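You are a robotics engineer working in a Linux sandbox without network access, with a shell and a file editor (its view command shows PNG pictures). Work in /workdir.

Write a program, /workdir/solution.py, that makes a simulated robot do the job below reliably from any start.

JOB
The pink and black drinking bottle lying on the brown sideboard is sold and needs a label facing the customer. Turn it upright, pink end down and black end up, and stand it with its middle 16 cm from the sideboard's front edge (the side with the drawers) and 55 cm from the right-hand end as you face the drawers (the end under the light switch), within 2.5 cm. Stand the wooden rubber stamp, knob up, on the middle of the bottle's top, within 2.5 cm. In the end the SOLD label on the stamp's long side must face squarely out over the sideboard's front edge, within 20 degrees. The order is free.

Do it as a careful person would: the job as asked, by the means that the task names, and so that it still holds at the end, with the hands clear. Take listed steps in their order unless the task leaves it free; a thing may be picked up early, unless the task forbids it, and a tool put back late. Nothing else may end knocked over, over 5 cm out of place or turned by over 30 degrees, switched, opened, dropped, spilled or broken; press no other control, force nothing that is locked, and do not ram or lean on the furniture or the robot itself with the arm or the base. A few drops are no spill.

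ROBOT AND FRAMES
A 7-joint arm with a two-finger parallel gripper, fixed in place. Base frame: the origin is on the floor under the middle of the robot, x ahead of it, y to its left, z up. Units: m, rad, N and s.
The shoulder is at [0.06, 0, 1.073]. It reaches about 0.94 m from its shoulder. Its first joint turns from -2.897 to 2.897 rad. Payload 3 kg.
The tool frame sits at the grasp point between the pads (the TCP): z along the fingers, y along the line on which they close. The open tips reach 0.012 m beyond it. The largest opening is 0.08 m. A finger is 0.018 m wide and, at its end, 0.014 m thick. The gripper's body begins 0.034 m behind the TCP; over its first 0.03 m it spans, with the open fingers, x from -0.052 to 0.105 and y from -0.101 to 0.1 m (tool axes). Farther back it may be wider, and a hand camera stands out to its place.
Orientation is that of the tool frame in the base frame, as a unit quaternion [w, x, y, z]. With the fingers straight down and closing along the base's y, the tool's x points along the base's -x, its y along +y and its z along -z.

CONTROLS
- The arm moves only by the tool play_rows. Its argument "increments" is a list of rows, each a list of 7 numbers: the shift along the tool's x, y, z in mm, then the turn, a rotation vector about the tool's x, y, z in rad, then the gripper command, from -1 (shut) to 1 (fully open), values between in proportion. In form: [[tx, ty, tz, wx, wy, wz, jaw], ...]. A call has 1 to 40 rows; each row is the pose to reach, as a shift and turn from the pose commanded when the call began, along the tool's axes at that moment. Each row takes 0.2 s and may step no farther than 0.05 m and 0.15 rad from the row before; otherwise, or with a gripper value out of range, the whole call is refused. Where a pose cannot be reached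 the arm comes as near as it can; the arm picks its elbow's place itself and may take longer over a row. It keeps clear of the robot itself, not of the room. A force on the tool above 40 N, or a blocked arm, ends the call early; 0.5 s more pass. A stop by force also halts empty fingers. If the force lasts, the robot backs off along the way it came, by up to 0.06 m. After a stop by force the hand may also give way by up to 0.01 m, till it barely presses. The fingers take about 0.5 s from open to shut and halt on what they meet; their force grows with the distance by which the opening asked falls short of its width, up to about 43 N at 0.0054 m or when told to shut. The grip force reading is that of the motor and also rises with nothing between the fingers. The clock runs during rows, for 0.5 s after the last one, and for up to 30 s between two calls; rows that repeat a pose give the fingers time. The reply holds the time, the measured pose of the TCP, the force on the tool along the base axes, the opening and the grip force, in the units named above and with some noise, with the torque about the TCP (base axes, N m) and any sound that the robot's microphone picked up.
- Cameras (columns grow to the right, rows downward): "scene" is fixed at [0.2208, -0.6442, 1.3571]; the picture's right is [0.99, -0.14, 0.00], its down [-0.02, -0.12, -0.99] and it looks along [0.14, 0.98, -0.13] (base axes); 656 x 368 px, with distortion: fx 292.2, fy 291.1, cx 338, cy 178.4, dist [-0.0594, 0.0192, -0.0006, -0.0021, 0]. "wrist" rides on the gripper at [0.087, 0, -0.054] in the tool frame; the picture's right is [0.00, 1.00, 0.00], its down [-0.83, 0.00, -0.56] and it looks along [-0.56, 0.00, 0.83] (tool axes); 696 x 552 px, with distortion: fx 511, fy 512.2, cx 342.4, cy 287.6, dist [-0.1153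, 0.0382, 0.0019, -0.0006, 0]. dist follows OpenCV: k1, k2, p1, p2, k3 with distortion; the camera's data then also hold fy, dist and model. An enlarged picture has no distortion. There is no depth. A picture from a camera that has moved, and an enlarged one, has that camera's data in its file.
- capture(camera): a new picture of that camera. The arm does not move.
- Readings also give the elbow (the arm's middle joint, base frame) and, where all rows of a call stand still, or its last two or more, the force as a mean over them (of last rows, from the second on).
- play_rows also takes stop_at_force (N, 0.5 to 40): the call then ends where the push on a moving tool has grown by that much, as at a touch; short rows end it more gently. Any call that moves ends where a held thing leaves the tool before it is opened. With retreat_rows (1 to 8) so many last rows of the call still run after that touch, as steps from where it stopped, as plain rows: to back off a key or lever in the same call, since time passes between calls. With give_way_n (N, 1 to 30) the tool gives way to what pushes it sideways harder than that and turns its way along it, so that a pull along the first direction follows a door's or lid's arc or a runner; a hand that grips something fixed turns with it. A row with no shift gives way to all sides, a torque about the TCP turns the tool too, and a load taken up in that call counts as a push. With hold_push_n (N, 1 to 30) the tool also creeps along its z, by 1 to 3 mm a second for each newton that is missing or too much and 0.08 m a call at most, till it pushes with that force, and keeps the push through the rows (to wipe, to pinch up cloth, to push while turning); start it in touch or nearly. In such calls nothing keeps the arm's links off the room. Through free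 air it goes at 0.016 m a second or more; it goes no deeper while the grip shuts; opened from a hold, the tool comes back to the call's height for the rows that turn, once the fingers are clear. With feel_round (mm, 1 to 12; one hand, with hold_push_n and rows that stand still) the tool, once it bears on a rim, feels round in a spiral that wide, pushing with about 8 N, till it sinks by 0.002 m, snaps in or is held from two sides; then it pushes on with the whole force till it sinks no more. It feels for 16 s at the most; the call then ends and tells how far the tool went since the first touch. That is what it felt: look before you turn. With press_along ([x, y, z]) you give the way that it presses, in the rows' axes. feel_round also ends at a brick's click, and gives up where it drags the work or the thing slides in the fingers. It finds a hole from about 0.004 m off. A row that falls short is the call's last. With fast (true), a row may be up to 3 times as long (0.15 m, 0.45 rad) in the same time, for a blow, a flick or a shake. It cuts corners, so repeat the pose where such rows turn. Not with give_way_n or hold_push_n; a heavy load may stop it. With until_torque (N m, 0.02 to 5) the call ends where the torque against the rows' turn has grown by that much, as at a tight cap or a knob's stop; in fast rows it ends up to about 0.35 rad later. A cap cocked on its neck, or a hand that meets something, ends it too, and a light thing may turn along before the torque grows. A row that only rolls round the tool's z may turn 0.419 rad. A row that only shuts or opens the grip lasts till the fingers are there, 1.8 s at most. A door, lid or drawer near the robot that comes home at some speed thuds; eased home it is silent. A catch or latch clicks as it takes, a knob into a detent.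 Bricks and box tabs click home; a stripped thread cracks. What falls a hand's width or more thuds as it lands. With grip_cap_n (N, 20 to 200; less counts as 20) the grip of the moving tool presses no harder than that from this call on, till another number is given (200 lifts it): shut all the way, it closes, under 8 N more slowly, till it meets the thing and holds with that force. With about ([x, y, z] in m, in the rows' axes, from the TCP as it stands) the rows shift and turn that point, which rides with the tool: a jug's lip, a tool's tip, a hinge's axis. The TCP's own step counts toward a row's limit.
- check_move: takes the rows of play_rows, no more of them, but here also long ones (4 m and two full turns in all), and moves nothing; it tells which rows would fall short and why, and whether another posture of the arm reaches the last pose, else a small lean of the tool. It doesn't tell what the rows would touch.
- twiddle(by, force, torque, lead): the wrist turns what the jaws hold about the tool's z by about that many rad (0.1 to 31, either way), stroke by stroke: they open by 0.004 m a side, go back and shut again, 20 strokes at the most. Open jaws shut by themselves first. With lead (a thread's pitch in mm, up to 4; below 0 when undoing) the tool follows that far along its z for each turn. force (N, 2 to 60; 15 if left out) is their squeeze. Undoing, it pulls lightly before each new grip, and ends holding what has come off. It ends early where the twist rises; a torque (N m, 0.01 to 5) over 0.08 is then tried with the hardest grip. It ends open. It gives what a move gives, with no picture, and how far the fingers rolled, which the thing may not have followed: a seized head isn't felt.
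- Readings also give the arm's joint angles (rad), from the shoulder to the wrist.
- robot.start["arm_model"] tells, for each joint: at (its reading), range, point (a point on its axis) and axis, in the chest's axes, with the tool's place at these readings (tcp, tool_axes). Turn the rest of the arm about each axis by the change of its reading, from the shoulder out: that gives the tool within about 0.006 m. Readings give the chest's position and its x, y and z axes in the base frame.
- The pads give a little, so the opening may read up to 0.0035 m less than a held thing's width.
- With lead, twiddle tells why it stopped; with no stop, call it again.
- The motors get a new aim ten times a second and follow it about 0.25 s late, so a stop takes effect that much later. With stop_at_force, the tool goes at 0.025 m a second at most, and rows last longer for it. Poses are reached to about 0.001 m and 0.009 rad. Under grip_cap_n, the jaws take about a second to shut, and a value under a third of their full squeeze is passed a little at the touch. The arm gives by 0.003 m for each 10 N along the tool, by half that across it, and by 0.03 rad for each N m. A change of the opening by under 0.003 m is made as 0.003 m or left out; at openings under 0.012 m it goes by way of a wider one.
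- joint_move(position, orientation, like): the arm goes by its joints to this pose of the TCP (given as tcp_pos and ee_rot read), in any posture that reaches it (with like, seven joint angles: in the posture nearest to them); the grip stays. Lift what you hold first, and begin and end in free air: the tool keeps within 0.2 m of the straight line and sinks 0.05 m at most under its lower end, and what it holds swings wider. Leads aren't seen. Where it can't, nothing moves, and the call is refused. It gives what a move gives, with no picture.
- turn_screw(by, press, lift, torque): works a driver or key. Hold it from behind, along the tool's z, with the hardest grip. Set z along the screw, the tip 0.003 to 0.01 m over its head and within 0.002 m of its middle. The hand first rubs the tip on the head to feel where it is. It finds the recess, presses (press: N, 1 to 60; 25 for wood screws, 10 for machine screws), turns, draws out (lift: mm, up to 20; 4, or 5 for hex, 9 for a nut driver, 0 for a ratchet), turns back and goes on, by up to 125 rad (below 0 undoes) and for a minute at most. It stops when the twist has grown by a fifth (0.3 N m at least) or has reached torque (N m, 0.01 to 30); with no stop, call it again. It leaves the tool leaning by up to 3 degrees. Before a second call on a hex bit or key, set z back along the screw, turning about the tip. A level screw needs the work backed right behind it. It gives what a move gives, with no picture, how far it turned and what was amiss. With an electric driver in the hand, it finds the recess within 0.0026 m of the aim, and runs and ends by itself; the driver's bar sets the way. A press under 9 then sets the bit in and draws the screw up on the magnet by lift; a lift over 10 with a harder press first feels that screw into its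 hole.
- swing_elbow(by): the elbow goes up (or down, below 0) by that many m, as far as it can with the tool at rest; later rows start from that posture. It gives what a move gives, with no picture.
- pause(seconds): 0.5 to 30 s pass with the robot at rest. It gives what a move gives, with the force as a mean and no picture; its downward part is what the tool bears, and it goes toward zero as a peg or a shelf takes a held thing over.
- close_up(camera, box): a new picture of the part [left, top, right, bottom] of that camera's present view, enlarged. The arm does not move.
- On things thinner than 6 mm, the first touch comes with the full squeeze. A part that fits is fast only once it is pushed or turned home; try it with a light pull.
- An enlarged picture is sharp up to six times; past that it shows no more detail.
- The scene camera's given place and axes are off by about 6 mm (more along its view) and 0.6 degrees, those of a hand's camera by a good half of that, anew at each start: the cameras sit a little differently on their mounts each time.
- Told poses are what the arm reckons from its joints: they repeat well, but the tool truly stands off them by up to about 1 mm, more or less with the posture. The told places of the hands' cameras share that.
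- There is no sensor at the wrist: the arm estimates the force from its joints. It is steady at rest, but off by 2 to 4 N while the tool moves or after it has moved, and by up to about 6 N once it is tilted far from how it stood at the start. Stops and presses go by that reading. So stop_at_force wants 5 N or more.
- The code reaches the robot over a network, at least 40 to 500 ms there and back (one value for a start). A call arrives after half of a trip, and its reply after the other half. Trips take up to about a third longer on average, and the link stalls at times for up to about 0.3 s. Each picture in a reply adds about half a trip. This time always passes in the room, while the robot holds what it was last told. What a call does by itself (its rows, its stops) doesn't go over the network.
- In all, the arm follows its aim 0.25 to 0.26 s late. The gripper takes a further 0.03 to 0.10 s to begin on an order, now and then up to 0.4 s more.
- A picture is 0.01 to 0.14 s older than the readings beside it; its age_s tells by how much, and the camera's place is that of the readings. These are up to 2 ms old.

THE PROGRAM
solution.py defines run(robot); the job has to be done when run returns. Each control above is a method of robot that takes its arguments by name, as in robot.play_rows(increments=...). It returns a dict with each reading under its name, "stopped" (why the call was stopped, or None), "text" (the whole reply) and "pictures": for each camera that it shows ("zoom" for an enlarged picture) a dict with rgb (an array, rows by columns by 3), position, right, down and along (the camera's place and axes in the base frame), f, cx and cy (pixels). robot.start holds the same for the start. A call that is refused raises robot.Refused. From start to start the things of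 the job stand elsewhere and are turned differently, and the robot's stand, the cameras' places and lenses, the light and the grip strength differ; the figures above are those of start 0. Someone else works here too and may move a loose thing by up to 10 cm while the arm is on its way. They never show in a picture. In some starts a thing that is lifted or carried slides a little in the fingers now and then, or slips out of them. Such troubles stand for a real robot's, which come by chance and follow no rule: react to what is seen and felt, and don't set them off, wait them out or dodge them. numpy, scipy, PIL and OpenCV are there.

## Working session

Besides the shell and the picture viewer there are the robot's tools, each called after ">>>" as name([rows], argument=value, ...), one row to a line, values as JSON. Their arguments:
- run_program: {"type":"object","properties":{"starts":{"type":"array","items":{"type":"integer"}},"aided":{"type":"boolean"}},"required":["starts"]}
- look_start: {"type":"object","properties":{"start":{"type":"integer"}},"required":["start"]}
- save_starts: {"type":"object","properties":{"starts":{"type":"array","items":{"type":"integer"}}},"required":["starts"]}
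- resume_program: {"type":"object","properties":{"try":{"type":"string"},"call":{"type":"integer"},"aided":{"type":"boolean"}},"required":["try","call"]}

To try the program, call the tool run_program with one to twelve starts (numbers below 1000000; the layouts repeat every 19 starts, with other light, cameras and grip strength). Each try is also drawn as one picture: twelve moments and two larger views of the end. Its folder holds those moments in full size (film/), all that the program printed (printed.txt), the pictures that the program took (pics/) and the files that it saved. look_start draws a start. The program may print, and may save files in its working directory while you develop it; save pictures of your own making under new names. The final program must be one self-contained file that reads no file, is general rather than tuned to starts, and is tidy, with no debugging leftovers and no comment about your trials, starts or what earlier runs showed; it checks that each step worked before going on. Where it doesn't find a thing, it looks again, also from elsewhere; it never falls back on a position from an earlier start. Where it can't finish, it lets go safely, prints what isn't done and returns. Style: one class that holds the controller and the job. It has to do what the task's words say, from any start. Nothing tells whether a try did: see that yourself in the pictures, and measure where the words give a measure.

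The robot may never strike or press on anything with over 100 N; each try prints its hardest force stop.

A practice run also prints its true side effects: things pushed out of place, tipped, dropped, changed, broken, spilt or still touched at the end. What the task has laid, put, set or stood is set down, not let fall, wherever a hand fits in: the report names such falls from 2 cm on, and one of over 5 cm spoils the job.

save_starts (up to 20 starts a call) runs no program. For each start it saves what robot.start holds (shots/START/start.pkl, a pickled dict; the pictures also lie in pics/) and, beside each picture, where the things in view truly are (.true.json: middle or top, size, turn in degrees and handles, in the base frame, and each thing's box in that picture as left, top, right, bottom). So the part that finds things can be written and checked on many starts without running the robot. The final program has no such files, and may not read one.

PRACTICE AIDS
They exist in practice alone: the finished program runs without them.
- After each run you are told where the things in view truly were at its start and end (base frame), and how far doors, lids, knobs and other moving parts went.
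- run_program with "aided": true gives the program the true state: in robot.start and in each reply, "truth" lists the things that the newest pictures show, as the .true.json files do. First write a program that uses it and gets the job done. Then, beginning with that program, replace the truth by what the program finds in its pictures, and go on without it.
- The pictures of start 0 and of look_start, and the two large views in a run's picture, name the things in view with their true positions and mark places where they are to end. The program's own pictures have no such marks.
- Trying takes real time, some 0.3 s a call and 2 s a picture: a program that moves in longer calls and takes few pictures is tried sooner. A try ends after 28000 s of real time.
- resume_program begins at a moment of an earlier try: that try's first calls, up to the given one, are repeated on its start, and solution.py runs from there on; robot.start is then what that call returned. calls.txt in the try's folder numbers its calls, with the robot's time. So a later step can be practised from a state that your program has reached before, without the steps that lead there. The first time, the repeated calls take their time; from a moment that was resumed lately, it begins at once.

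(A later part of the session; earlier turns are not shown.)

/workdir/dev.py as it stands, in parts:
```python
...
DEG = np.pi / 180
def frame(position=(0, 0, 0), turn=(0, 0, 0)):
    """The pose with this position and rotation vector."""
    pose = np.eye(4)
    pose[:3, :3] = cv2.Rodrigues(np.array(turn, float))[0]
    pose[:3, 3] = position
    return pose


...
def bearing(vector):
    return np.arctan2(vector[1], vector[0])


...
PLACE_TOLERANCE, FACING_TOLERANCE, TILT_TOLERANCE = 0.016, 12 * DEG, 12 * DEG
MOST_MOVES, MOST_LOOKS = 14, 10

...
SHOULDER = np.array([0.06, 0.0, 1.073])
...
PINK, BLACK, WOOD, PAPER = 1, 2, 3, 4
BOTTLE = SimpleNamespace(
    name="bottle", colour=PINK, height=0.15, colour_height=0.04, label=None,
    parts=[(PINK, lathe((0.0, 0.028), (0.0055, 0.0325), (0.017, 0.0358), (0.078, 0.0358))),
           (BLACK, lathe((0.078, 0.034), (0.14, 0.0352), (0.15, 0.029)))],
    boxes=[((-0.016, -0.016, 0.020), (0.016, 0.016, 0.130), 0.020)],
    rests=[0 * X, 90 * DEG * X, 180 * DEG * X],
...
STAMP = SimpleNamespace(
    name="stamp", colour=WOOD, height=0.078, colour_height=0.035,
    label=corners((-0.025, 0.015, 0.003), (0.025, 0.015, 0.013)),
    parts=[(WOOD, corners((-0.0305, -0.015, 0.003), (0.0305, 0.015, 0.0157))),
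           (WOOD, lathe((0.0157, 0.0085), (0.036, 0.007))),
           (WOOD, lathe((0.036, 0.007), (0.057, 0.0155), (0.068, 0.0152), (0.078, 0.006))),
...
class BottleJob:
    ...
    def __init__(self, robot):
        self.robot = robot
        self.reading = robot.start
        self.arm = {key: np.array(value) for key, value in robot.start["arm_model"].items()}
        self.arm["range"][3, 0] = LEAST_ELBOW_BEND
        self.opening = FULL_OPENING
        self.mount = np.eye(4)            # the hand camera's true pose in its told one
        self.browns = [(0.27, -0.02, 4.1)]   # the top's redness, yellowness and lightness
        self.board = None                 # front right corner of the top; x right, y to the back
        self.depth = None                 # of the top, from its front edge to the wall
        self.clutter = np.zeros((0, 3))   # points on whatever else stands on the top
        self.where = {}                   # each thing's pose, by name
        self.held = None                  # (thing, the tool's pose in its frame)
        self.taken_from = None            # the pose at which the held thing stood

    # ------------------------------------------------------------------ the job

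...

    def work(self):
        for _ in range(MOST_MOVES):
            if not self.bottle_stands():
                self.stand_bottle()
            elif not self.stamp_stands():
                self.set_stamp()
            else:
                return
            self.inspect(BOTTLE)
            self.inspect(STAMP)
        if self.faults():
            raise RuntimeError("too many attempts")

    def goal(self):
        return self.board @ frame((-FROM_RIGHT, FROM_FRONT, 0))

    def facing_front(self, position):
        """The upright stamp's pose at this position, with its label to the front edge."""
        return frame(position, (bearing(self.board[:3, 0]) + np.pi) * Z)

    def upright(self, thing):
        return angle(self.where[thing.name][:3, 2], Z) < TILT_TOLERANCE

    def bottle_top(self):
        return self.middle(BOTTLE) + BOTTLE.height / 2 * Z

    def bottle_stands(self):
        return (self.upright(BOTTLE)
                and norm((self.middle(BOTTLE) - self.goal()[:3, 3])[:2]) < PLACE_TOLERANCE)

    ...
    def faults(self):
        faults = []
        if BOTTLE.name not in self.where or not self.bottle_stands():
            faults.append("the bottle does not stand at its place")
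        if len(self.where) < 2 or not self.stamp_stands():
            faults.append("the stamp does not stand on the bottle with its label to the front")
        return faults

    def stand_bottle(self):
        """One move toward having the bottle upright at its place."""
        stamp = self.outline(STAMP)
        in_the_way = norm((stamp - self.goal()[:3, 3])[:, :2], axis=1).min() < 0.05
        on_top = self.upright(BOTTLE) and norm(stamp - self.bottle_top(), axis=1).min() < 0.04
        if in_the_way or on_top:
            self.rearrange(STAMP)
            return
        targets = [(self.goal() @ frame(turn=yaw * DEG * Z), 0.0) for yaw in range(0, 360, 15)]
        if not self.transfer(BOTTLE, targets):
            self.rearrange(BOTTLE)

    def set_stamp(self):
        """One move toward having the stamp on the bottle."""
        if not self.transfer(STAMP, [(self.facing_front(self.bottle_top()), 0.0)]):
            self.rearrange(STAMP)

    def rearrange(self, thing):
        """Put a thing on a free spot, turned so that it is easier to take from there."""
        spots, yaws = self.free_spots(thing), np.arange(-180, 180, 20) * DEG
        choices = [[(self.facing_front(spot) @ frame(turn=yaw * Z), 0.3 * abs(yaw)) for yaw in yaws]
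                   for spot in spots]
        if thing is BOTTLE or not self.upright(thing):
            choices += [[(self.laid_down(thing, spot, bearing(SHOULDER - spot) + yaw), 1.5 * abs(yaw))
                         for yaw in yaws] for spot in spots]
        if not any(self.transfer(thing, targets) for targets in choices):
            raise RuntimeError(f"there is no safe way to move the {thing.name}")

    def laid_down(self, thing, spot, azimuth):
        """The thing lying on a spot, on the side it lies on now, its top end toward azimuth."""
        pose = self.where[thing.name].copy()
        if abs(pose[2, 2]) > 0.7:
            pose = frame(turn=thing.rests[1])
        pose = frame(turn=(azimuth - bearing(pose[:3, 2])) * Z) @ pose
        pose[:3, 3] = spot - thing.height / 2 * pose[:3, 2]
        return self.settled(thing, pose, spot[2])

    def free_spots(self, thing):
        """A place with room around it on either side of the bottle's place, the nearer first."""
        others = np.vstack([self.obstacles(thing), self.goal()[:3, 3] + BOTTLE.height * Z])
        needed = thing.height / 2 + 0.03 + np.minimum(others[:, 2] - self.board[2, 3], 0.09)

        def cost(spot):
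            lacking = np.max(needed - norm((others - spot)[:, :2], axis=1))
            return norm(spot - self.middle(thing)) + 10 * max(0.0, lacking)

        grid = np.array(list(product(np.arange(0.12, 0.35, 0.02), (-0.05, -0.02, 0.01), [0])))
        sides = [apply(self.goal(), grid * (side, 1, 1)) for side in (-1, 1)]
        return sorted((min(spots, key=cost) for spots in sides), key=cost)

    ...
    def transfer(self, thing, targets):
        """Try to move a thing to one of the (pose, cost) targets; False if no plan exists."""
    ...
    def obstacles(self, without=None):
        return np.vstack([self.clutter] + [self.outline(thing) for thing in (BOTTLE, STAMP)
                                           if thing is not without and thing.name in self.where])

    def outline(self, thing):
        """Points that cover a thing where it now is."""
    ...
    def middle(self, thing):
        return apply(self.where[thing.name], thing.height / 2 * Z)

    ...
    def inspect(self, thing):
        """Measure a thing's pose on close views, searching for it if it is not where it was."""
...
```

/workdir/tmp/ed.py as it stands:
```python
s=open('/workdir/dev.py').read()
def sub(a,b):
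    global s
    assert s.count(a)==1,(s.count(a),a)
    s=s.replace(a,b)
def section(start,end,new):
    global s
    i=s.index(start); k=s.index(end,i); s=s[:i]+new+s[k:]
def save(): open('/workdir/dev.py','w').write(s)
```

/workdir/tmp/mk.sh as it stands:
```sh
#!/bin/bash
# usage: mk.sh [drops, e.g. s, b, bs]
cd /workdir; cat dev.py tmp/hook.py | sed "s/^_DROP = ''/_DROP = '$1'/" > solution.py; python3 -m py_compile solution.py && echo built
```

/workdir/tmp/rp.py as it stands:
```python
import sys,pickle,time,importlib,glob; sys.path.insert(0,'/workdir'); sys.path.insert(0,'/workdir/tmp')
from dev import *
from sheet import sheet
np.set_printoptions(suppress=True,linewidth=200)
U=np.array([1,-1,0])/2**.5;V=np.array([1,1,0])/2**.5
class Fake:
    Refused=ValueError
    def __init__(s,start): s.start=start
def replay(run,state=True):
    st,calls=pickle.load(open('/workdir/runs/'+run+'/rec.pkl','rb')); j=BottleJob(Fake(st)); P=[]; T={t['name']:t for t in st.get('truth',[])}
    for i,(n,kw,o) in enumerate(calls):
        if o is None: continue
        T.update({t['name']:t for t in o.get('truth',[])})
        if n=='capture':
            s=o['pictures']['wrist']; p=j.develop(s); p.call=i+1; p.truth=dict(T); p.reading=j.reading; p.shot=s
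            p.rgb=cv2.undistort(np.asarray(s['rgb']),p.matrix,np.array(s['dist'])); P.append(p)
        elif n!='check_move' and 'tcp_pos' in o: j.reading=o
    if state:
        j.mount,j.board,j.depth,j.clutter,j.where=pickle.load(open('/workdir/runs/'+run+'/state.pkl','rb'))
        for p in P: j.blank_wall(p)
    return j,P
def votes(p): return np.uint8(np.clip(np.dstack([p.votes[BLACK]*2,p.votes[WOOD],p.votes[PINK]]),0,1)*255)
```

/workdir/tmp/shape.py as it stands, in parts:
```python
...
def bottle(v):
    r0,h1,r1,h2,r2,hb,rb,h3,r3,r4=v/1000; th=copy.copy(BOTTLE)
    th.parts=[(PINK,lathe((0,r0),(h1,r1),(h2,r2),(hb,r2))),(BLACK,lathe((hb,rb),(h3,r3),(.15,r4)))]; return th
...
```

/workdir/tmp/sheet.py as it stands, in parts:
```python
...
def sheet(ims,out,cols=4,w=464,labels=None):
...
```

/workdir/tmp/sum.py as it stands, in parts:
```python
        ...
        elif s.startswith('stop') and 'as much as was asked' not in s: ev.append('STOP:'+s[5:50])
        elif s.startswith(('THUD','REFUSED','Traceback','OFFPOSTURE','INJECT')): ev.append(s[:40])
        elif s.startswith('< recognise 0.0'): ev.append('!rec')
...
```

```bash
cd /workdir/tmp && cat > e2.py <<'E'
from ed import *
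section('    def work(self):','    def goal(self):','''    def work(self):
        for _ in range(MOST_MOVES):
            if not self.faults():
                return
            if not (self.set_stamp() if self.bottle_stands() else self.stand_bottle()):
                raise RuntimeError("there is no safe way to take hold of them")
            self.inspect(BOTTLE)
            self.inspect(STAMP)
        if self.faults():
            raise RuntimeError("too many attempts")

''')
section('    def stand_bottle(self):','    def laid_down(', '''    def stand_bottle(self):
        """One move toward having the bottle upright at its place. False if there is none."""
        stamp = self.outline(STAMP)
        in_the_way = norm((stamp - self.goal()[:3, 3])[:, :2], axis=1).min() < 0.05
        on_top = self.upright(BOTTLE) and norm(stamp - self.bottle_top(), axis=1).min() < 0.04
        if self.stamp_hemmed_in or in_the_way or on_top or not self.upright(STAMP):
            self.stamp_hemmed_in = False
            return self.rearrange(STAMP) or (not on_top and self.rearrange(BOTTLE))
        targets = [(self.goal() @ frame(turn=yaw * DEG * Z), 0.0) for yaw in range(0, 360, 15)]
        return self.transfer(BOTTLE, targets) or self.rearrange(BOTTLE) or self.rearrange(STAMP)

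    def set_stamp(self):
        """One move toward having the stamp on the bottle. False if there is none."""
        if self.transfer(STAMP, [(self.facing_front(self.bottle_top()), 0.0)]) or self.rearrange(STAMP):
            return True
        self.stamp_hemmed_in = True
        return self.middle(STAMP)[2] < self.bottle_top()[2] and self.rearrange(BOTTLE)

    def rearrange(self, thing):
        """Put a thing on a free spot, turned so that it is easier to take. False if it can't be."""
        spots, yaws = self.free_spots(thing), np.arange(-180, 180, 20) * DEG
        choices = [[(self.facing_front(spot) @ frame(turn=yaw * Z), 0.3 * abs(yaw)) for yaw in yaws]
                   for spot in spots]
        if not self.upright(thing) or self.where[thing.name][2, 2] < 0:
            choices += [[(self.laid_down(thing, spot, bearing(SHOULDER - spot) + yaw), 1.5 * abs(yaw))
                         for yaw in yaws] for spot in spots]
        return any(self.transfer(thing, targets) for targets in choices)

''')
sub("if not self.upright(thing) or self.where[thing.name][2, 2] < 0:","if not self.upright(thing):")
sub('''        others = np.vstack([self.obstacles(thing), self.goal()[:3, 3] + BOTTLE.height * Z])
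        needed = thing.height / 2 + 0.03 + np.minimum(others[:, 2] - self.board[2, 3], 0.09)
''','''        to_be_taken = [self.goal()[:3, 3], self.middle(STAMP if thing is BOTTLE else BOTTLE)]
        others = np.vstack([self.obstacles(thing), to_be_taken + Z])
        needed = thing.height / 2 + 0.03 + np.minimum(others[:, 2] - self.board[2, 3], 0.1)
''')
sub('''        self.taken_from = None            # the pose at which the held thing stood
''','''        self.taken_from = None            # the pose at which the held thing stood
        self.stamp_hemmed_in = False      # the bottle was put aside to get at the stamp
''')
sub("MOST_MOVES, MOST_LOOKS = 14, 10","MOST_MOVES, MOST_LOOKS = 24, 10")
save()
E
python3 e2.py; export OMP_NUM_THREADS=1 OPENBLAS_NUM_THREADS=1; (timeout 560 python3 t3.py s 0 30 > s0.txt 2>&1 &) ; timeout 560 python3 t3.py s 30 30 > s1.txt 2>&1; sleep 10; cat s0.txt s1.txt | grep -E 'b\[|FAIL|Error' | sed 's/ q5 [^]]*//g; s/x x x x x/X/g; s/up(-0.55,0.16)/G/g'; cat s0.txt s1.txt | wc -l
```

```text
2 rest 2 at -0.53 0.23 yaw -143 X b[0>0 up(-0.79,0.11) z0.15] s[20>70 up(-0.41,0.11) z0.15] b[0>0 G z0.15] s[0>0 G z0.23] ok 17s
4 rest 3 at -0.48 0.30 yaw 61 X b[0>0 up(-0.77,0.11) z0.15] x x x FAIL too many attempts 153s
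8 rest 1 at -0.62 0.13 yaw 131 X b[0>0 up(-0.89,0.11) z0.18] s[10>80 up(-0.71,0.17) z0.12] b[0>0 G z0.25] s[0>0 G z0.23] ok 15s
12 rest 1 at -0.43 0.23 yaw 116 X b[0>0 up(-0.77,0.11) z0.15] x x s[0>0 LIE(-0.38,0.15) z0.08] ok 16s
14 rest 2 at -0.50 0.21 yaw 153 X b[0>0 up(-0.79,0.11) z0.15] s[20>70 up(-0.41,0.11) z0.19] b[0>0 G z0.15] s[0>0 G z0.23] ok 18s
20 rest 1 at -0.58 0.08 yaw 161 X b[0>0 up(-0.79,0.11) z0.18] s[10>80 up(-0.39,0.11) z0.29] b[0>0 G z0.15] s[0>0 G z0.23] ok 16s
21 rest 2 at -0.66 0.31 yaw 173 X b[0>0 up(-0.79,0.11) z0.15] x x x FAIL too many attempts 196s
23 rest 2 at -0.42 0.21 yaw -98 X b[0>0 up(-0.77,0.11) z0.15] s[20>70 up(-0.41,0.11) z0.15] b[0>0 G z0.15] s[0>0 G z0.23] ok 14s
30 rest 2 at -0.58 0.28 yaw -93 X b[0>0 up(-0.79,0.11) z0.15] s[20>70 up(-0.41,0.11) z0.15] b[0>0 G z0.15] s[0>0 G z0.23] ok 19s
36 rest 2 at -0.47 0.16 yaw 139 X b[0>0 up(-0.77,0.11) z0.15] x x s[10>10 LIE(-0.38,0.15) z0.08] ok 16s
40 rest 2 at -0.57 0.23 yaw -155 X b[0>0 up(-0.77,0.11) z0.18] s[20>70 up(-0.39,0.11) z0.12] b[0>0 G z0.15] s[0>0 G z0.23] ok 13s
41 rest 4 at -0.50 0.21 yaw -38 X b[0>0 up(-0.79,0.11) z0.15] s[26>80 up(-0.39,0.11) z0.19] b[0>0 G z0.15] s[0>0 G z0.23] ok 17s
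43 rest 2 at -0.55 0.08 yaw -29 X b[0>0 up(-0.77,0.11) z0.18] s[10>80 up(-0.41,0.11) z0.15] b[0>0 G z0.15] s[0>0 G z0.23] ok 35s
44 rest 1 at -0.47 0.26 yaw -132 X b[0>0 up(-0.77,0.11) z0.15] s[20>70 up(-0.39,0.11) z0.15] b[0>0 G z0.15] s[0>0 G z0.23] ok 17s
45 rest 2 at -0.49 0.24 yaw 145 X b[0>0 up(-0.79,0.11) z0.15] s[10>80 up(-0.39,0.11) z0.19] b[0>0 G z0.15] s[0>0 G z0.23] ok 15s
46 rest 4 at -0.50 0.12 yaw 76 X b[0>0 up(-0.79,0.11) z0.15] s[26>80 up(-0.41,0.11) z0.15] b[0>0 G z0.15] s[0>0 G z0.23] ok 18s
48 rest 1 at -0.48 0.29 yaw -10 X b[0>0 up(-0.77,0.11) z0.15] x x x FAIL too many attempts 160s
51 rest 4 at -0.49 0.27 yaw 155 X b[0>0 up(-0.77,0.11) z0.15] x x s[16>16 LIE(-0.41,0.15) z0.08] ok 21s
55 rest 3 at -0.53 0.29 yaw 178 X b[0>0 up(-0.77,0.11) z0.15] s[26>80 up(-0.41,0.11) z0.15] b[0>0 G z0.15] s[0>0 G z0.23] ok 17s
50
```

```bash
cd /workdir/tmp && cat > e3.py <<'E'
from ed import *
section('    def stand_bottle(self):','    def rearrange(', '''    def stand_bottle(self):
        """One move toward having the bottle upright at its place. False if there is none."""
        in_the_way = norm((self.outline(STAMP) - self.goal()[:3, 3])[:, :2], axis=1).min() < 0.05
        if in_the_way or self.stamp_hemmed_in or self.stamp_on_bottle() or not self.upright(STAMP):
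            return self.clear_stamp()
        targets = [(self.goal() @ frame(turn=yaw * DEG * Z), 0.0) for yaw in range(0, 360, 15)]
        return self.transfer(BOTTLE, targets) or self.rearrange(BOTTLE) or self.rearrange(STAMP)

    def set_stamp(self):
        """One move toward having the stamp on the bottle. False if there is none."""
        return self.transfer(STAMP, [(self.facing_front(self.bottle_top()), 0.0)]) or self.clear_stamp()

    def clear_stamp(self):
        """Move the stamp to a free spot, or else the bottle if that keeps the hand from it."""
        self.stamp_hemmed_in = not self.rearrange(STAMP)
        if not self.stamp_hemmed_in:
            return True
        near = norm((self.middle(STAMP) - self.middle(BOTTLE))[:2]) < 0.19
        return near and not self.stamp_on_bottle() and self.rearrange(BOTTLE)

''')
sub('''    def bottle_stands(self):''','''    def stamp_on_bottle(self):
        return self.middle(STAMP)[2] > self.board[2, 3] + BOTTLE.height

    def bottle_stands(self):''')
sub("      # the bottle was put aside to get at the stamp","      # the stamp is to be moved before the bottle comes back")
save()
E
python3 e3.py; ./mk.sh s; sed -i "s/elif s.startswith(('THUD','REFUSED','Traceback','OFFPOSTURE','INJECT'))/elif s.startswith(('THUD','REFUSED','Traceback','INJECT'))/" sum.py
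```

```text
built
```

>>> run_program(starts=[3,4,6,8,10,11], aided=true)

```text
start 3: the program ran to its end; ended at 765 s after 567 calls; force stops 0; side effects: stamp tipped; stamp was dropped, not set down; picture: runs/015_start3/film.png
truly, at the start (base frame, m): child flask middle [0.279, 0.675, 0.836], turned 135.0 degrees; sideboard top top [0.386, 0.641, 0.8], turned -45.0 degrees; rubber stamp middle [0.551, 0.466, 0.839], turned -115.0 degrees
truly, at the end (base frame, m): child flask middle [0.42, 0.521, 0.875], turned 111.0 degrees; sideboard top top [0.386, 0.641, 0.8], turned -45.0 degrees; rubber stamp middle [0.511, 0.351, 0.816], turned 129.0 degrees
truly, parts that move: radio tuning knob turns from 0 (shut) to 270 (open) degrees: 0 at the start, 0 to 0 on the way, 0 at the end; radio volume knob turns from 0 (shut) to 270 (open) degrees: 0 at the start, 0 to 0 on the way, 0 at the end; top sideboard drawer slides from 0 (shut) to 328 (open) mm: 0 at the start, 0 to 0 on the way, 0 at the end
Not done: the stamp does not stand on the bottle with its label to the front (too many attempts).

start 4: the program ran to its end; ended at 795 s after 593 calls; force stops 0; side effects: stamp tipped; picture: runs/015_start4/film.png
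truly, at the start (base frame, m): child flask middle [0.315, 0.711, 0.836], turned 135.0 degrees; sideboard top top [0.421, 0.676, 0.8], turned -45.0 degrees; rubber stamp middle [0.617, 0.3, 0.839], turned -115.0 degrees
truly, at the end (base frame, m): child flask middle [0.455, 0.56, 0.875], turned 111.0 degrees; sideboard top top [0.421, 0.676, 0.8], turned -45.0 degrees; rubber stamp middle [0.563, 0.383, 0.816], turned 129.0 degrees
truly, parts that move: radio tuning knob turns from 0 (shut) to 270 (open) degrees: 0 at the start, 0 to 0 on the way, 0 at the end; radio volume knob turns from 0 (shut) to 270 (open) degrees: 0 at the start, 0 to 0 on the way, 0 at the end; top sideboard drawer slides from 0 (shut) to 328 (open) mm: 0 at the start, 0 to 0 on the way, 0 at the end; rechargeable desk fan speed dial turns from 0 (shut) to 120 (open) degrees: 0 at the start, 0 to 0 on the way, 0 at the end; rechargeable desk fan vanes turns from 0 (shut) to 180 (open) degrees: 0 at the start, 0 to 0 on the way, 0 at the end; right sideboard door turns from 0 (shut) to 108 (open) degrees: 0 at the start, 0 to 0 on the way, 0 at the end
Not done: the stamp does not stand on the bottle with its label to the front (too many attempts).

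start 6: the program ran to its end; ended at 44 s after 38 calls; force stops 0; side effects: none; picture: runs/015_start6/film.png
truly, at the start (base frame, m): child flask middle [0.35, 0.746, 0.836], turned 135.0 degrees; sideboard top top [0.457, 0.711, 0.8], turned -45.0 degrees; rubber stamp middle [0.597, 0.563, 0.839], turned -115.0 degrees
truly, at the end (base frame, m): child flask middle [0.35, 0.746, 0.836], turned 135.0 degrees; sideboard top top [0.457, 0.711, 0.8], turned -45.0 degrees; rubber stamp middle [0.597, 0.563, 0.839], turned -115.0 degrees; tall stick tin middle [0.792, 0.226, 0.895], turned 135.0 degrees
truly, parts that move: light switch rocker turns from -7 (shut) to 7 (open) degrees: 7 at the start, 7 to 7 on the way, 7 at the end; second light switch rocker turns from -7 (shut) to 7 (open) degrees: 7 at the start, 7 to 7 on the way, 7 at the end; third light switch rocker turns from -7 (shut) to 7 (open) degrees: 7 at the start, 7 to 7 on the way, 7 at the end; radio tuning knob turns from 0 (shut) to 270 (open) degrees: 0 at the start, 0 to 0 on the way, 0 at the end; rechargeable desk fan vanes turns from 0 (shut) to 180 (open) degrees: 0 at the start, 0 to 0 on the way, 0 at the end; radio volume knob turns from 0 (shut) to 270 (open) degrees: 0 at the start, 0 to 0 on the way, 0 at the end
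Not done: the bottle does not stand at its place; the stamp does not stand on the bottle with its label to the front (the sideboard's right end is not to be seen).

start 8: the program ran to its end; ended at 244 s after 154 calls; force stops 0; side effects: none; picture: runs/015_start8/film.png
truly, at the start (base frame, m): child flask middle [0.35, 0.746, 0.836], turned 135.0 degrees; sideboard top top [0.457, 0.711, 0.8], turned -45.0 degrees; rubber stamp middle [0.613, 0.325, 0.839], turned -115.0 degrees
truly, at the end (base frame, m): child flask middle [0.492, 0.595, 0.875], turned 112.0 degrees; sideboard top top [0.457, 0.711, 0.8], turned -45.0 degrees; rubber stamp middle [0.49, 0.596, 0.989], turned -44.0 degrees
truly, parts that move: light switch rocker turns from -7 (shut) to 7 (open) degrees: 7 at the start, 7 to 7 on the way, 7 at the end; second light switch rocker turns from -7 (shut) to 7 (open) degrees: 7 at the start, 7 to 7 on the way, 7 at the end; third light switch rocker turns from -7 (shut) to 7 (open) degrees: 7 at the start, 7 to 7 on the way, 7 at the end; radio tuning knob turns from 0 (shut) to 270 (open) degrees: 0 at the start, 0 to 0 on the way, 0 at the end; radio volume knob turns from 0 (shut) to 270 (open) degrees: 0 at the start, 0 to 0 on the way, 0 at the end; top sideboard drawer slides from 0 (shut) to 328 (open) mm: 0 at the start, 0 to 0 on the way, 0 at the end; rechargeable desk fan vanes turns from 0 (shut) to 180 (open) degrees: 0 at the start, 0 to 0 on the way, 0 at the end; right sideboard door turns from 0 (shut) to 108 (open) degrees: 0 at the start, 0 to 0 on the way, 0 at the end

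start 10: the program ran to its end; ended at 1073 s after 681 calls; force stops 0; side effects: stamp tipped; picture: runs/015_start10/film.png
truly, at the start (base frame, m): child flask middle [0.279, 0.746, 0.836], turned 135.0 degrees; sideboard top top [0.386, 0.711, 0.8], turned -45.0 degrees; rubber stamp middle [0.496, 0.465, 0.839], turned -115.0 degrees
truly, at the end (base frame, m): child flask middle [0.216, 0.728, 0.875], turned -123.0 degrees; sideboard top top [0.386, 0.711, 0.8], turned -45.0 degrees; rubber stamp middle [0.484, 0.46, 0.823], turned -132.0 degrees
truly, parts that move: light switch rocker turns from -7 (shut) to 7 (open) degrees: 7 at the start, 7 to 7 on the way, 7 at the end; second light switch rocker turns from -7 (shut) to 7 (open) degrees: 7 at the start, 7 to 7 on the way, 7 at the end; third light switch rocker turns from -7 (shut) to 7 (open) degrees: 7 at the start, 7 to 7 on the way, 7 at the end; radio tuning knob turns from 0 (shut) to 270 (open) degrees: 0 at the start, 0 to 0 on the way, 0 at the end; radio volume knob turns from 0 (shut) to 270 (open) degrees: 0 at the start, 0 to 0 on the way, 0 at the end; top sideboard drawer slides from 0 (shut) to 328 (open) mm: 0 at the start, 0 to 0 on the way, 0 at the end; rechargeable desk fan speed dial turns from 0 (shut) to 120 (open) degrees: 0 at the start, 0 to 0 on the way, 0 at the end; rechargeable desk fan vanes turns from 0 (shut) to 180 (open) degrees: 0 at the start, 0 to 0 on the way, 0 at the end
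Not done: the bottle does not stand at its place; the stamp does not stand on the bottle with its label to the front (too many attempts).

start 11: the program ran to its end; ended at 1560 s after 1071 calls; force stops 0; side effects: stamp tipped; picture: runs/015_start11/film.png
truly, at the start (base frame, m): child flask middle [0.279, 0.675, 0.836], turned 135.0 degrees; sideboard top top [0.386, 0.641, 0.8], turned -45.0 degrees; rubber stamp middle [0.466, 0.364, 0.839], turned -115.0 degrees; radio tuning knob middle [0.396, 0.779, 0.856], turned to 0.0 degrees (shut 0.0, open 270.0); radio volume knob middle [0.362, 0.812, 0.856], turned to 0.0 degrees (shut 0.0, open 270.0); ink pad middle [0.643, 0.417, 0.808], turned -45.0 degrees
truly, at the end (base frame, m): child flask middle [0.422, 0.521, 0.875], turned 125.0 degrees; sideboard top top [0.386, 0.641, 0.8], turned -45.0 degrees; rubber stamp middle [0.51, 0.369, 0.823], turned -164.0 degrees
truly, parts that move: radio tuning knob turns from 0 (shut) to 270 (open) degrees: 0 at the start, 0 to 0 on the way, 0 at the end; radio volume knob turns from 0 (shut) to 270 (open) degrees: 0 at the start, 0 to 0 on the way, 0 at the end; rechargeable desk fan speed dial turns from 0 (shut) to 120 (open) degrees: 0 at the start, 0 to 0 on the way, 0 at the end; second socket switch turns from -7 (shut) to 7 (open) degrees: 7 at the start, 7 to 7 on the way, 7 at the end; rechargeable desk fan vanes turns from 0 (shut) to 180 (open) degrees: 0 at the start, 0 to 0 on the way, 0 at the end; socket switch turns from -7 (shut) to 7 (open) degrees: -7 at the start, -7 to -7 on the way, -7 at the end; top sideboard drawer slides from 0 (shut) to 328 (open) mm: 0 at the start, 0 to 0 on the way, 0 at the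 end
Not done: the stamp does not stand on the bottle with its label to the front (too many attempts).
```

```bash
cd /workdir; python3 tmp/sum.py 015 | cut -c1-900; cat runs/015_start6/log.txt | cut -c1-200
```

```text
3 L3 B [45/-137>45/120] h(1,1,w71,0.95) . . S [0/139>0/-150] INJECT at [0.528 0.479 1.004] THUD LET_GO . !rec . S [20/40>70/-135] !still_there !pick . . S [20/39>70/-135] !still_there !pick . . S [20/39>70/-135] !still_there !pick . . S [20/39>70/-135] !still_there !pick . . S [20/39>70/-135] !still_there !pick . . S [20/39>70/-135] !still_there !pick . . S [20/39>70/-135] !still_there !pick . . S [20/39>70/-135] !still_there !pick . . S [20/39>70/-135] !still_there !pick . . S [20/40>70/-135] !still_there !pick . . S [20/39>70/-135] !still_there !pick . . S [20/40>70/-135] !still_there !pick . . S [20/39>70/-135] !still_there !pick . . S [20/39>70/-135] !still_there !pick . . S [20/39>70/-135] !still_there !pick . . S [20/39>70/-135] !still_there !pick . . S [20/39>70/-135] !still_there !pick . . S [20/39>70/-135] !still_there !pick . . S [20/39>70/-135] !still_there !pick . . S [20/39>
4 L4 B [45/-136>45/120] h(1,1,w71,0.97) . . S [0/4>0/75] INJECT at [0.471 0.538 1.028] THUD LET_GO . . S NOPLAN REARRANGE S NOPLAN S NOPLAN S [0/-13>0/37] h(4,5,w16,0.97) . . S [20/39>70/-135] !still_there !pick . . S [20/38>70/-135] !still_there !pick . . S [20/39>70/-135] !still_there !pick . . S [20/39>70/-135] !still_there !pick . . S [20/39>70/-135] !still_there !pick . . S [20/39>70/-135] !still_there !pick . . S [20/39>70/-135] !still_there !pick . . S [20/39>70/-135] !still_there !pick . . S [20/39>70/-135] !still_there !pick . . S [20/39>70/-135] !still_there !pick . . S [20/39>70/-135] !still_there !pick . . S [20/39>70/-135] !still_there !pick . . S [20/39>70/-135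] !still_there !pick . . S [20/39>70/-135] !still_there !pick . . S [20/38>70/-135] !still_there !pick . . S [20/39>70/-135] !still_there !pick . . S [20/39>70/-135] !still_there !pick . . S [20/39>70/-135] !still_the
6 L6 !travel !travel !travel LET_GO t42.7 lo 0 Not done: the bottle does not stand at its place; the stamp does not stand on the bottle with its label to the front (the sideboard's right end is not to be seen).
8 L8 B [45/-136>45/120] h(2,1,w71,0.95) . . S [0/80>0/150] INJECT at [0.564 0.458 0.989] THUD LET_GO . . S [20/14>70/-135] h(1,4,w31,1.00) !still_there !set_down LET_GO !travel . !rec !rec SEARCH . t243.8 lo 0.71 
10 L10 REFUSED joint_move it found no way there B [45/-136>45/150] h(2,1,w71,0.89) . . S [0/156>0/-135] INJECT at [0.493 0.481 0.927] LET_GO . !rec !rec SEARCH . S NOPLAN REARRANGE S NOPLAN S NOPLAN S NOPLAN S NOPLAN REARRANGE B [0/128>0/-135] h(2,1,w71,0.84) . . REARRANGE S NOPLAN S NOPLAN S [16/84>16/-133] h(2,0,w19,0.98) . . REARRANGE S [26/49>80/135] !still_there !pick . . REARRANGE S [26/49>80/135] !still_there !pick . . REARRANGE S [26/49>80/135] !still_there !pick . . REARRANGE S [26/48>80/135] !still_there !pick . . REARRANGE S [26/49>80/135] !still_there !pick . . REARRANGE S [26/49>80/135] !still_there !pick . . REARRANGE S [26/49>80/135] !still_there !pick . . REARRANGE S [26/49>80/135] !still_there !pick . . REARRANGE S [26/49>80/135] !still_there !pick . . REARRANGE S [26/49>80/135] !still_there !pick . . REARRANGE S [26/49>80/135] !still_there !pick . . REARRANGE S [26/49>8
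11 L11 B [45/-136>45/135] h(2,1,w71,0.94) . . S [0/125>0/-165] INJECT at [0.461 0.404 0.981] THUD LET_GO . . S NOPLAN REARRANGE S NOPLAN S NOPLAN S NOPLAN S [16/10>16/38] h(1,1,w30,0.99) . . S [26/-141>80/135] h(1,3,w31,0.90) !still_there !set_down LET_GO . . S [26/-143>80/135] h(2,2,w31,0.89) !still_there !set_down LET_GO . . S [26/-145>80/135] h(2,1,w31,0.90) !still_there !set_down LET_GO . . S [26/-146>80/135] h(2,2,w31,0.90) !still_there !set_down LET_GO . . S [26/-147>80/135] h(2,2,w31,0.91) !still_there !set_down LET_GO . . S [26/-148>80/135] h(2,1,w31,0.90) !still_there !set_down LET_GO . . S [26/-148>80/135] h(2,2,w30,0.88) !still_there !set_down LET_GO . . S [26/-150>80/135] h(2,2,w30,0.89) !still_there !set_down LET_GO . . S [26/-151>80/135] h(3,2,w31,0.90) !still_there !set_down LET_GO . . S [26/-151>80/135] h(3,2,w31,0.89) !still_there !set_down LET_GO . . . S [26/-152>80/135
> survey  call 0 pic 0 t 0
   OFFPOSTURE [ 0.1   0.01  0.15  1.46 -0.08  1.27 -1.55] [-0.08  0.01  0.33  1.46 -0.08  1.26 -1.55]
   OFFPOSTURE [ 0.9  -0.05 -0.05  1.97 -0.12  0.42 -2.99] [ 1.06 -0.05 -0.21  1.97 -0.13  0.43 -2.98]
   OFFPOSTURE [ 0.04  0.02  0.44  1.87 -0.06  0.47 -3.3 ] [ 0.5   0.02 -0.02  1.87 -0.04  0.46 -3.31]
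 < travel False   pic 12 cpu 0.0
 < travel False   pic 13 cpu 0.0
 < travel False   pic 14 cpu 0.0
> let_go  call 38 pic 15 t 42.7
< let_go None   pic 15 cpu 0.0
END t 42.7 calls 38 pics 15 cpu 5.918383331
```

```bash
cd /workdir/tmp && grep -n "still_there" ../runs/015_start3/log.txt | head -8 | cut -c1-200; grep -n "still_there False" ../runs/015_start4/log.txt ../runs/015_start8/log.txt ../runs/015_start10/log.txt ../runs/015_start11/log.txt | awk -F: '!s[$1]++' | cut -c1-220; cat > v.py <<'E'
from rp import *
j,P=replay('015_start6',state=False)
sheet([p.rgb[...,::-1] for p in P],'a.png',5,330)
for p in P: print(np.round(p.told[:3,3],2),np.round(p.told[:3,2],2))
E
python3 v.py; cat sheet.py
```

```text
9:  < still_there True bottle [0.281 0.677 0.837] tilt 90 yaw 135 err [2. 2. 1.] truth tilt 90 yaw 135.0 m0.88 pic 12 cpu 0.1
10:  < still_there True bottle [0.282 0.677 0.837] tilt 90 yaw 135 err [2. 1. 1.] truth tilt 90 yaw 135.0 m0.97 pic 13 cpu 0.1
35:  < still_there True stamp [0.551 0.467 0.84 ] tilt 0 yaw -115 err [-0.  1.  1.] truth tilt 0 yaw -115.0 m0.96 pic 19 cpu 0.1
36:  < still_there True stamp [0.55  0.467 0.84 ] tilt 0 yaw -115 err [-1.  1.  1.] truth tilt 0 yaw -115.0 m0.97 pic 20 cpu 0.1
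62:  < still_there True stamp [0.511 0.35  0.817] tilt 90 yaw 129 err [ 0. -1.  1.] truth tilt 89 yaw 129.0 m0.90 pic 26 cpu 0.1
63:  < still_there False stamp [0.493 0.342 0.817] tilt 90 yaw 132 err [-18.  -9.   1.] truth tilt 89 yaw 129.0 m0.82 pic 27 cpu 0.1
82:  < still_there True stamp [0.51  0.351 0.817] tilt 90 yaw 129 err [-1. -0.  1.] truth tilt 89 yaw 129.0 m0.90 pic 32 cpu 0.1
83:  < still_there False stamp [0.494 0.344 0.817] tilt 90 yaw 133 err [-17.  -7.   1.] truth tilt 89 yaw 129.0 m0.81 pic 33 cpu 0.1
../runs/015_start4/log.txt:100:  < still_there False stamp [0.545 0.374 0.816] tilt 90 yaw 132 err [-18.  -9.   0.] truth tilt 89 yaw 129.0 m0.85 pic 33 cpu 0.1
../runs/015_start8/log.txt:65:   < still_there False bottle [0.491 0.596 0.876] tilt 0 yaw -150 err [-1.  1.  1.] truth tilt 0 yaw 112.0 m0.00 pic 27 cpu 0.0
../runs/015_start10/log.txt:150:   < still_there False stamp [0.482 0.458 0.824] tilt 106 yaw 47 err [-2. -2.  1.] truth tilt 107 yaw -132.0 m0.74 pic 43 cpu 0.1
../runs/015_start11/log.txt:110:   < still_there False bottle [0.423 0.522 0.876] tilt 0 yaw -164 err [1. 1. 1.] truth tilt 0 yaw 125.0 m0.00 pic 34 cpu 0.0
[0.34 0.06 1.39] [ 0.68  0.15 -0.72]
[0.29 0.17 1.39] [ 0.57  0.41 -0.71]
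[0.33 0.08 1.49] [ 0.67  0.19 -0.71]
[ 0.34 -0.02  1.39] [ 0.7  -0.05 -0.72]
[ 0.32 -0.12  1.49] [ 0.63 -0.29 -0.72]
[ 0.27 -0.2   1.39] [ 0.5  -0.49 -0.72]
[0.38 0.8  1.36] [ 0.02  0.04 -1.  ]
[0.34 0.56 1.36] [ 0.14  0.15 -0.98]
[0.52 0.51 1.36] [ 0.14  0.14 -0.98]
[0.57 0.34 1.36] [ 0.15  0.14 -0.98]
[0.74 0.28 1.36] [ 0.17  0.11 -0.98]
[0.8  0.12 1.36] [ 0.19  0.07 -0.98]
[0.8  0.12 1.36] [ 0.19  0.07 -0.98]
[0.8  0.12 1.36] [ 0.19  0.07 -0.98]
[0.8  0.12 1.36] [ 0.19  0.07 -0.98]
import sys,glob,cv2,numpy as np
def sheet(ims,out,cols=4,w=464,labels=None):
    h=int(w*552/696); r=[]
    for i,im in enumerate(ims):
        s=min(w/im.shape[1],h/im.shape[0]); t=cv2.resize(im,None,fx=s,fy=s,interpolation=cv2.INTER_AREA)[:h,:w]
        c=np.zeros((h,w,3),np.uint8); c[:t.shape[0],:t.shape[1]]=t
        if labels: cv2.putText(c,str(labels[i]),(5,20),0,0.6,(0,255,255),2)
        r.append(c)
    while len(r)%cols: r.append(r[0]*0)
    cv2.imwrite(out,np.vstack([np.hstack(r[j:j+cols]) for j in range(0,len(r),cols)]))
if __name__=='__main__':
    f=sorted(glob.glob(sys.argv[1]+'/pics/*.png'))
    a=int(sys.argv[2]) if len(sys.argv)>2 else 0; b=int(sys.argv[3]) if len(sys.argv)>3 else 999
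    f=f[a:b]
    sheet([cv2.imread(x) for x in f],'/workdir/tmp/a.png',cols=4 if len(f)<=12 else 6,w=400 if len(f)<=12 else 270,labels=[x.split('/')[-1][:5] for x in f])
```

View /workdir/tmp/a.png

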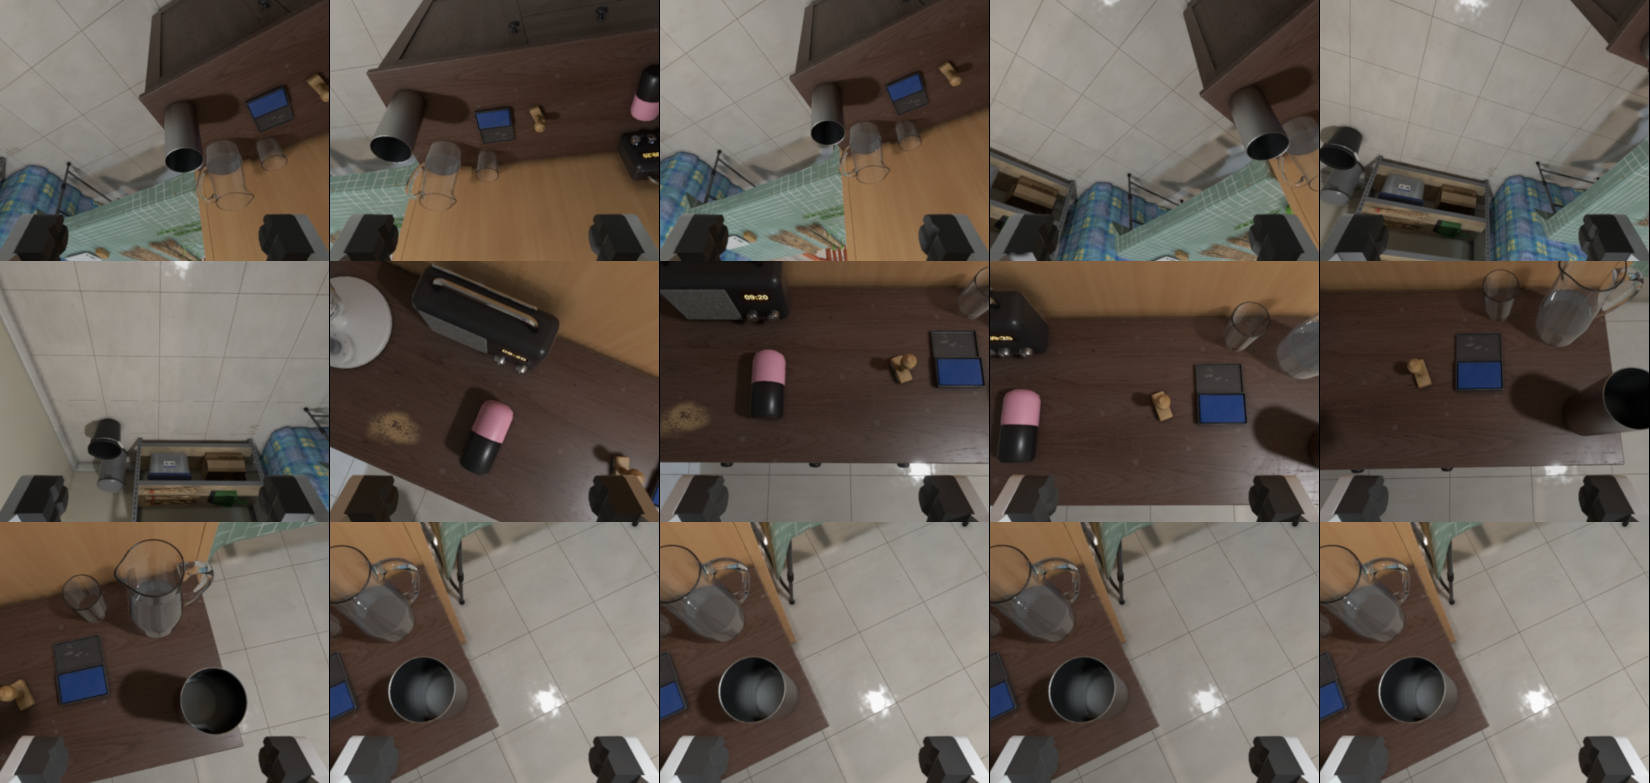

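```bash
cd /workdir/tmp && cat > v.py <<'E'
from rp import *
j,P=replay('015_start6',state=False)
print(j.browns)
for p in P[:7]:
    m=cv2.morphologyEx(np.uint8(p.votes[PINK] > 0), cv2.MORPH_OPEN, np.ones((3, 3))); n,_,s,c=cv2.connectedComponentsWithStats(m); print([(int(s[i,4]),np.round(c[i]).tolist()) for i in range(1,n) if s[i,4]>100])
ims=[P[0].rgb[...,::-1],votes(P[0]),P[1].rgb[...,::-1],votes(P[1])]
for r,i in (('015_start3',26),('015_start10',42)):
    j,P=replay(r); ims+=[P[i].rgb[...,::-1],votes(P[i])]
sheet(ims,'a.png',4,420)
E
python3 v.py
```

```text
Shell command timed out.
Tool interaction exceeded 880.0 seconds.
```

View /workdir/tmp/a.png

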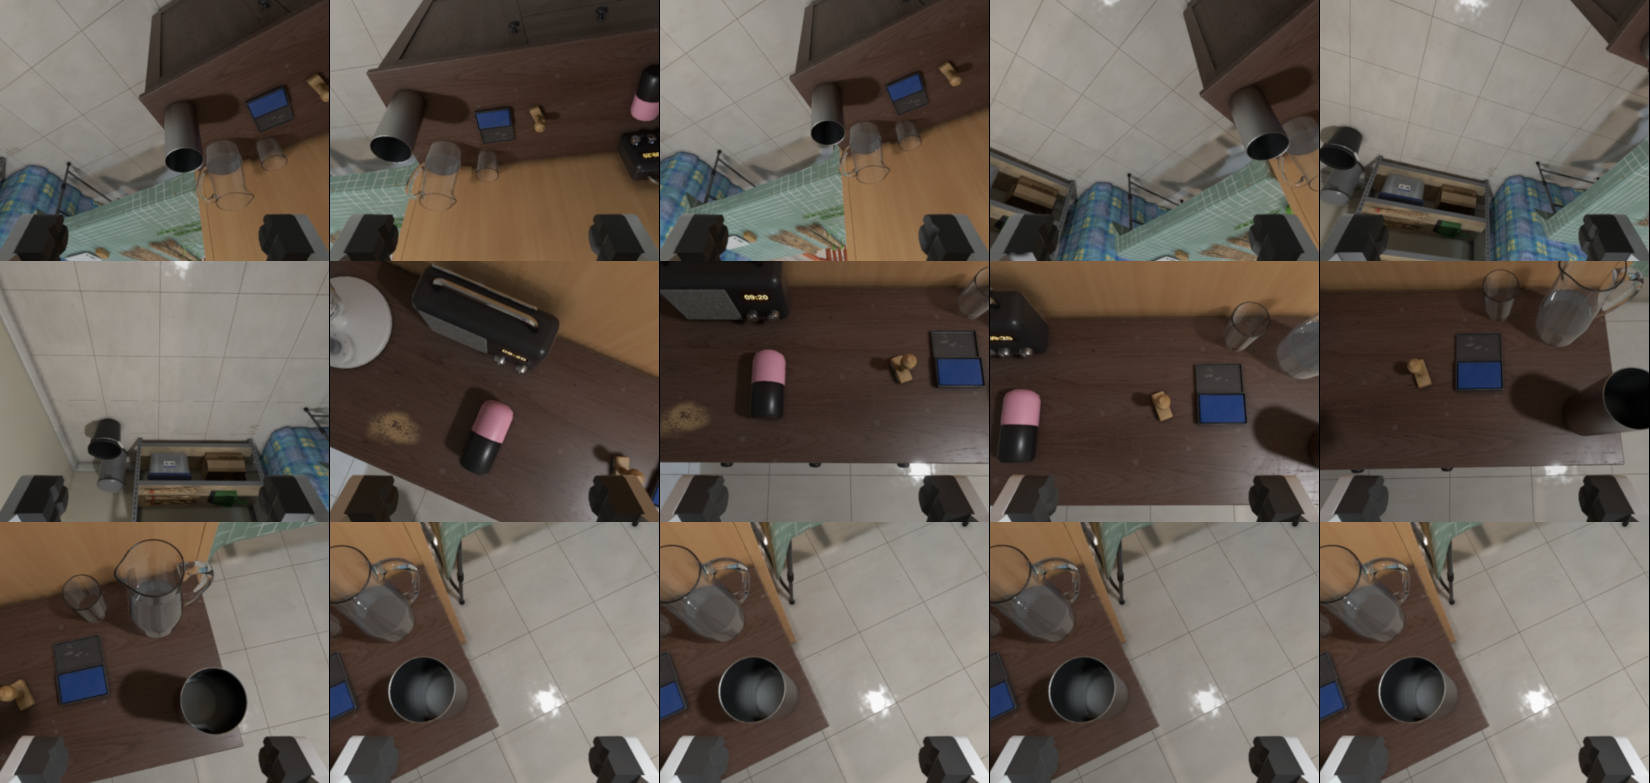

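```bash

```

```text
(no output)
```

```bash
free -m; pkill -f v.py; pkill -f t3.py; ls -la /workdir/runs/015_*/rec.pkl; df -h /workdir | tail -1
```

```text
               total        used        free      shared  buff/cache   available
Mem:            3984         243        3840          13          49        3741
Swap:              0           0           0
-rw-r--r-- 1 agent agent 189099762 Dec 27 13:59 /workdir/runs/015_start10/rec.pkl
-rw-r--r-- 1 agent agent 217205065 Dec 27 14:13 /workdir/runs/015_start11/rec.pkl
-rw-r--r-- 1 agent agent 184072874 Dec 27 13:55 /workdir/runs/015_start3/rec.pkl
-rw-r--r-- 1 agent agent 184169274 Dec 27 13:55 /workdir/runs/015_start4/rec.pkl
-rw-r--r-- 1 agent agent  19232324 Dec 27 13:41 /workdir/runs/015_start6/rec.pkl
-rw-r--r-- 1 agent agent  41406471 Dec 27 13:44 /workdir/runs/015_start8/rec.pkl
/dev/vda        252G  4.1G   78G   6% /
```

```bash
cd /workdir/tmp && python3 - <<'E'
s=open('rp.py').read()
s=s.replace("def replay(run,state=True):","def replay(run,state=True,upto=45):").replace("        if n=='capture':\n","        if n=='capture':\n            if len(P)>=upto: break\n")
open('rp.py','w').write(s)
E
cat > v.py <<'E'
from rp import *
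j,P=replay('015_start6',state=False)
print(j.browns)
for p in P[:7]:
    m=cv2.morphologyEx(np.uint8(p.votes[PINK] > 0), cv2.MORPH_OPEN, np.ones((3, 3))); n,_,s,c=cv2.connectedComponentsWithStats(m); print([(int(s[i,4]),np.round(c[i]).tolist()) for i in range(1,n) if s[i,4]>100])
ims=[P[0].rgb[...,::-1],votes(P[0]),P[1].rgb[...,::-1],votes(P[1])]
for r,i in (('015_start3',26),('015_start10',42)):
    del P
    j,P=replay(r,upto=i+1); ims+=[P[i].rgb[...,::-1],votes(P[i])]
sheet(ims,'a.png',4,420)
E
ulimit -v 3000000; timeout 120 python3 v.py
```

```text
[(0.27, -0.02, 4.1), [np.float32(0.29168487), np.float32(-0.028449833), np.float32(3.8293755)], [np.float32(0.30650544), np.float32(-0.034896314), np.float32(3.8239965)], [np.float32(0.3096106), np.float32(-0.032826483), np.float32(3.881194)], [np.float32(0.27831852), np.float32(-0.033640683), np.float32(3.9478512)], [np.float32(0.2807325), np.float32(-0.055515736), np.float32(3.8924196)], [np.float32(0.299716), np.float32(-0.049808025), np.float32(3.8094826)], [np.float32(0.2956562), np.float32(-0.05082506), np.float32(3.9285388)], [np.float32(0.31278563), np.float32(-0.04539728), np.float32(3.7730148)], [np.float32(0.29193377), np.float32(-0.044355392), np.float32(3.9232678)], [np.float32(0.27965117), np.float32(-0.0442245), np.float32(4.0861144)], [np.float32(0.27861822), np.float32(-0.04434234), np.float32(4.0995727)], [np.float32(0.2821524), np.float32(-0.044579685), np.float32(4.0115604)], [np.float32(0.2782507), np.float32(-0.044746876), np.float32(4.107067)]]
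[(336, [419.0, 298.0])]
[(2875, [663.0, 230.0]), (160, [651.0, 328.0])]
[(144, [384.0, 248.0])]
[(143, [612.0, 268.0])]
[]
[(149, [328.0, 458.0])]
[(5986, [345.0, 339.0])]
```

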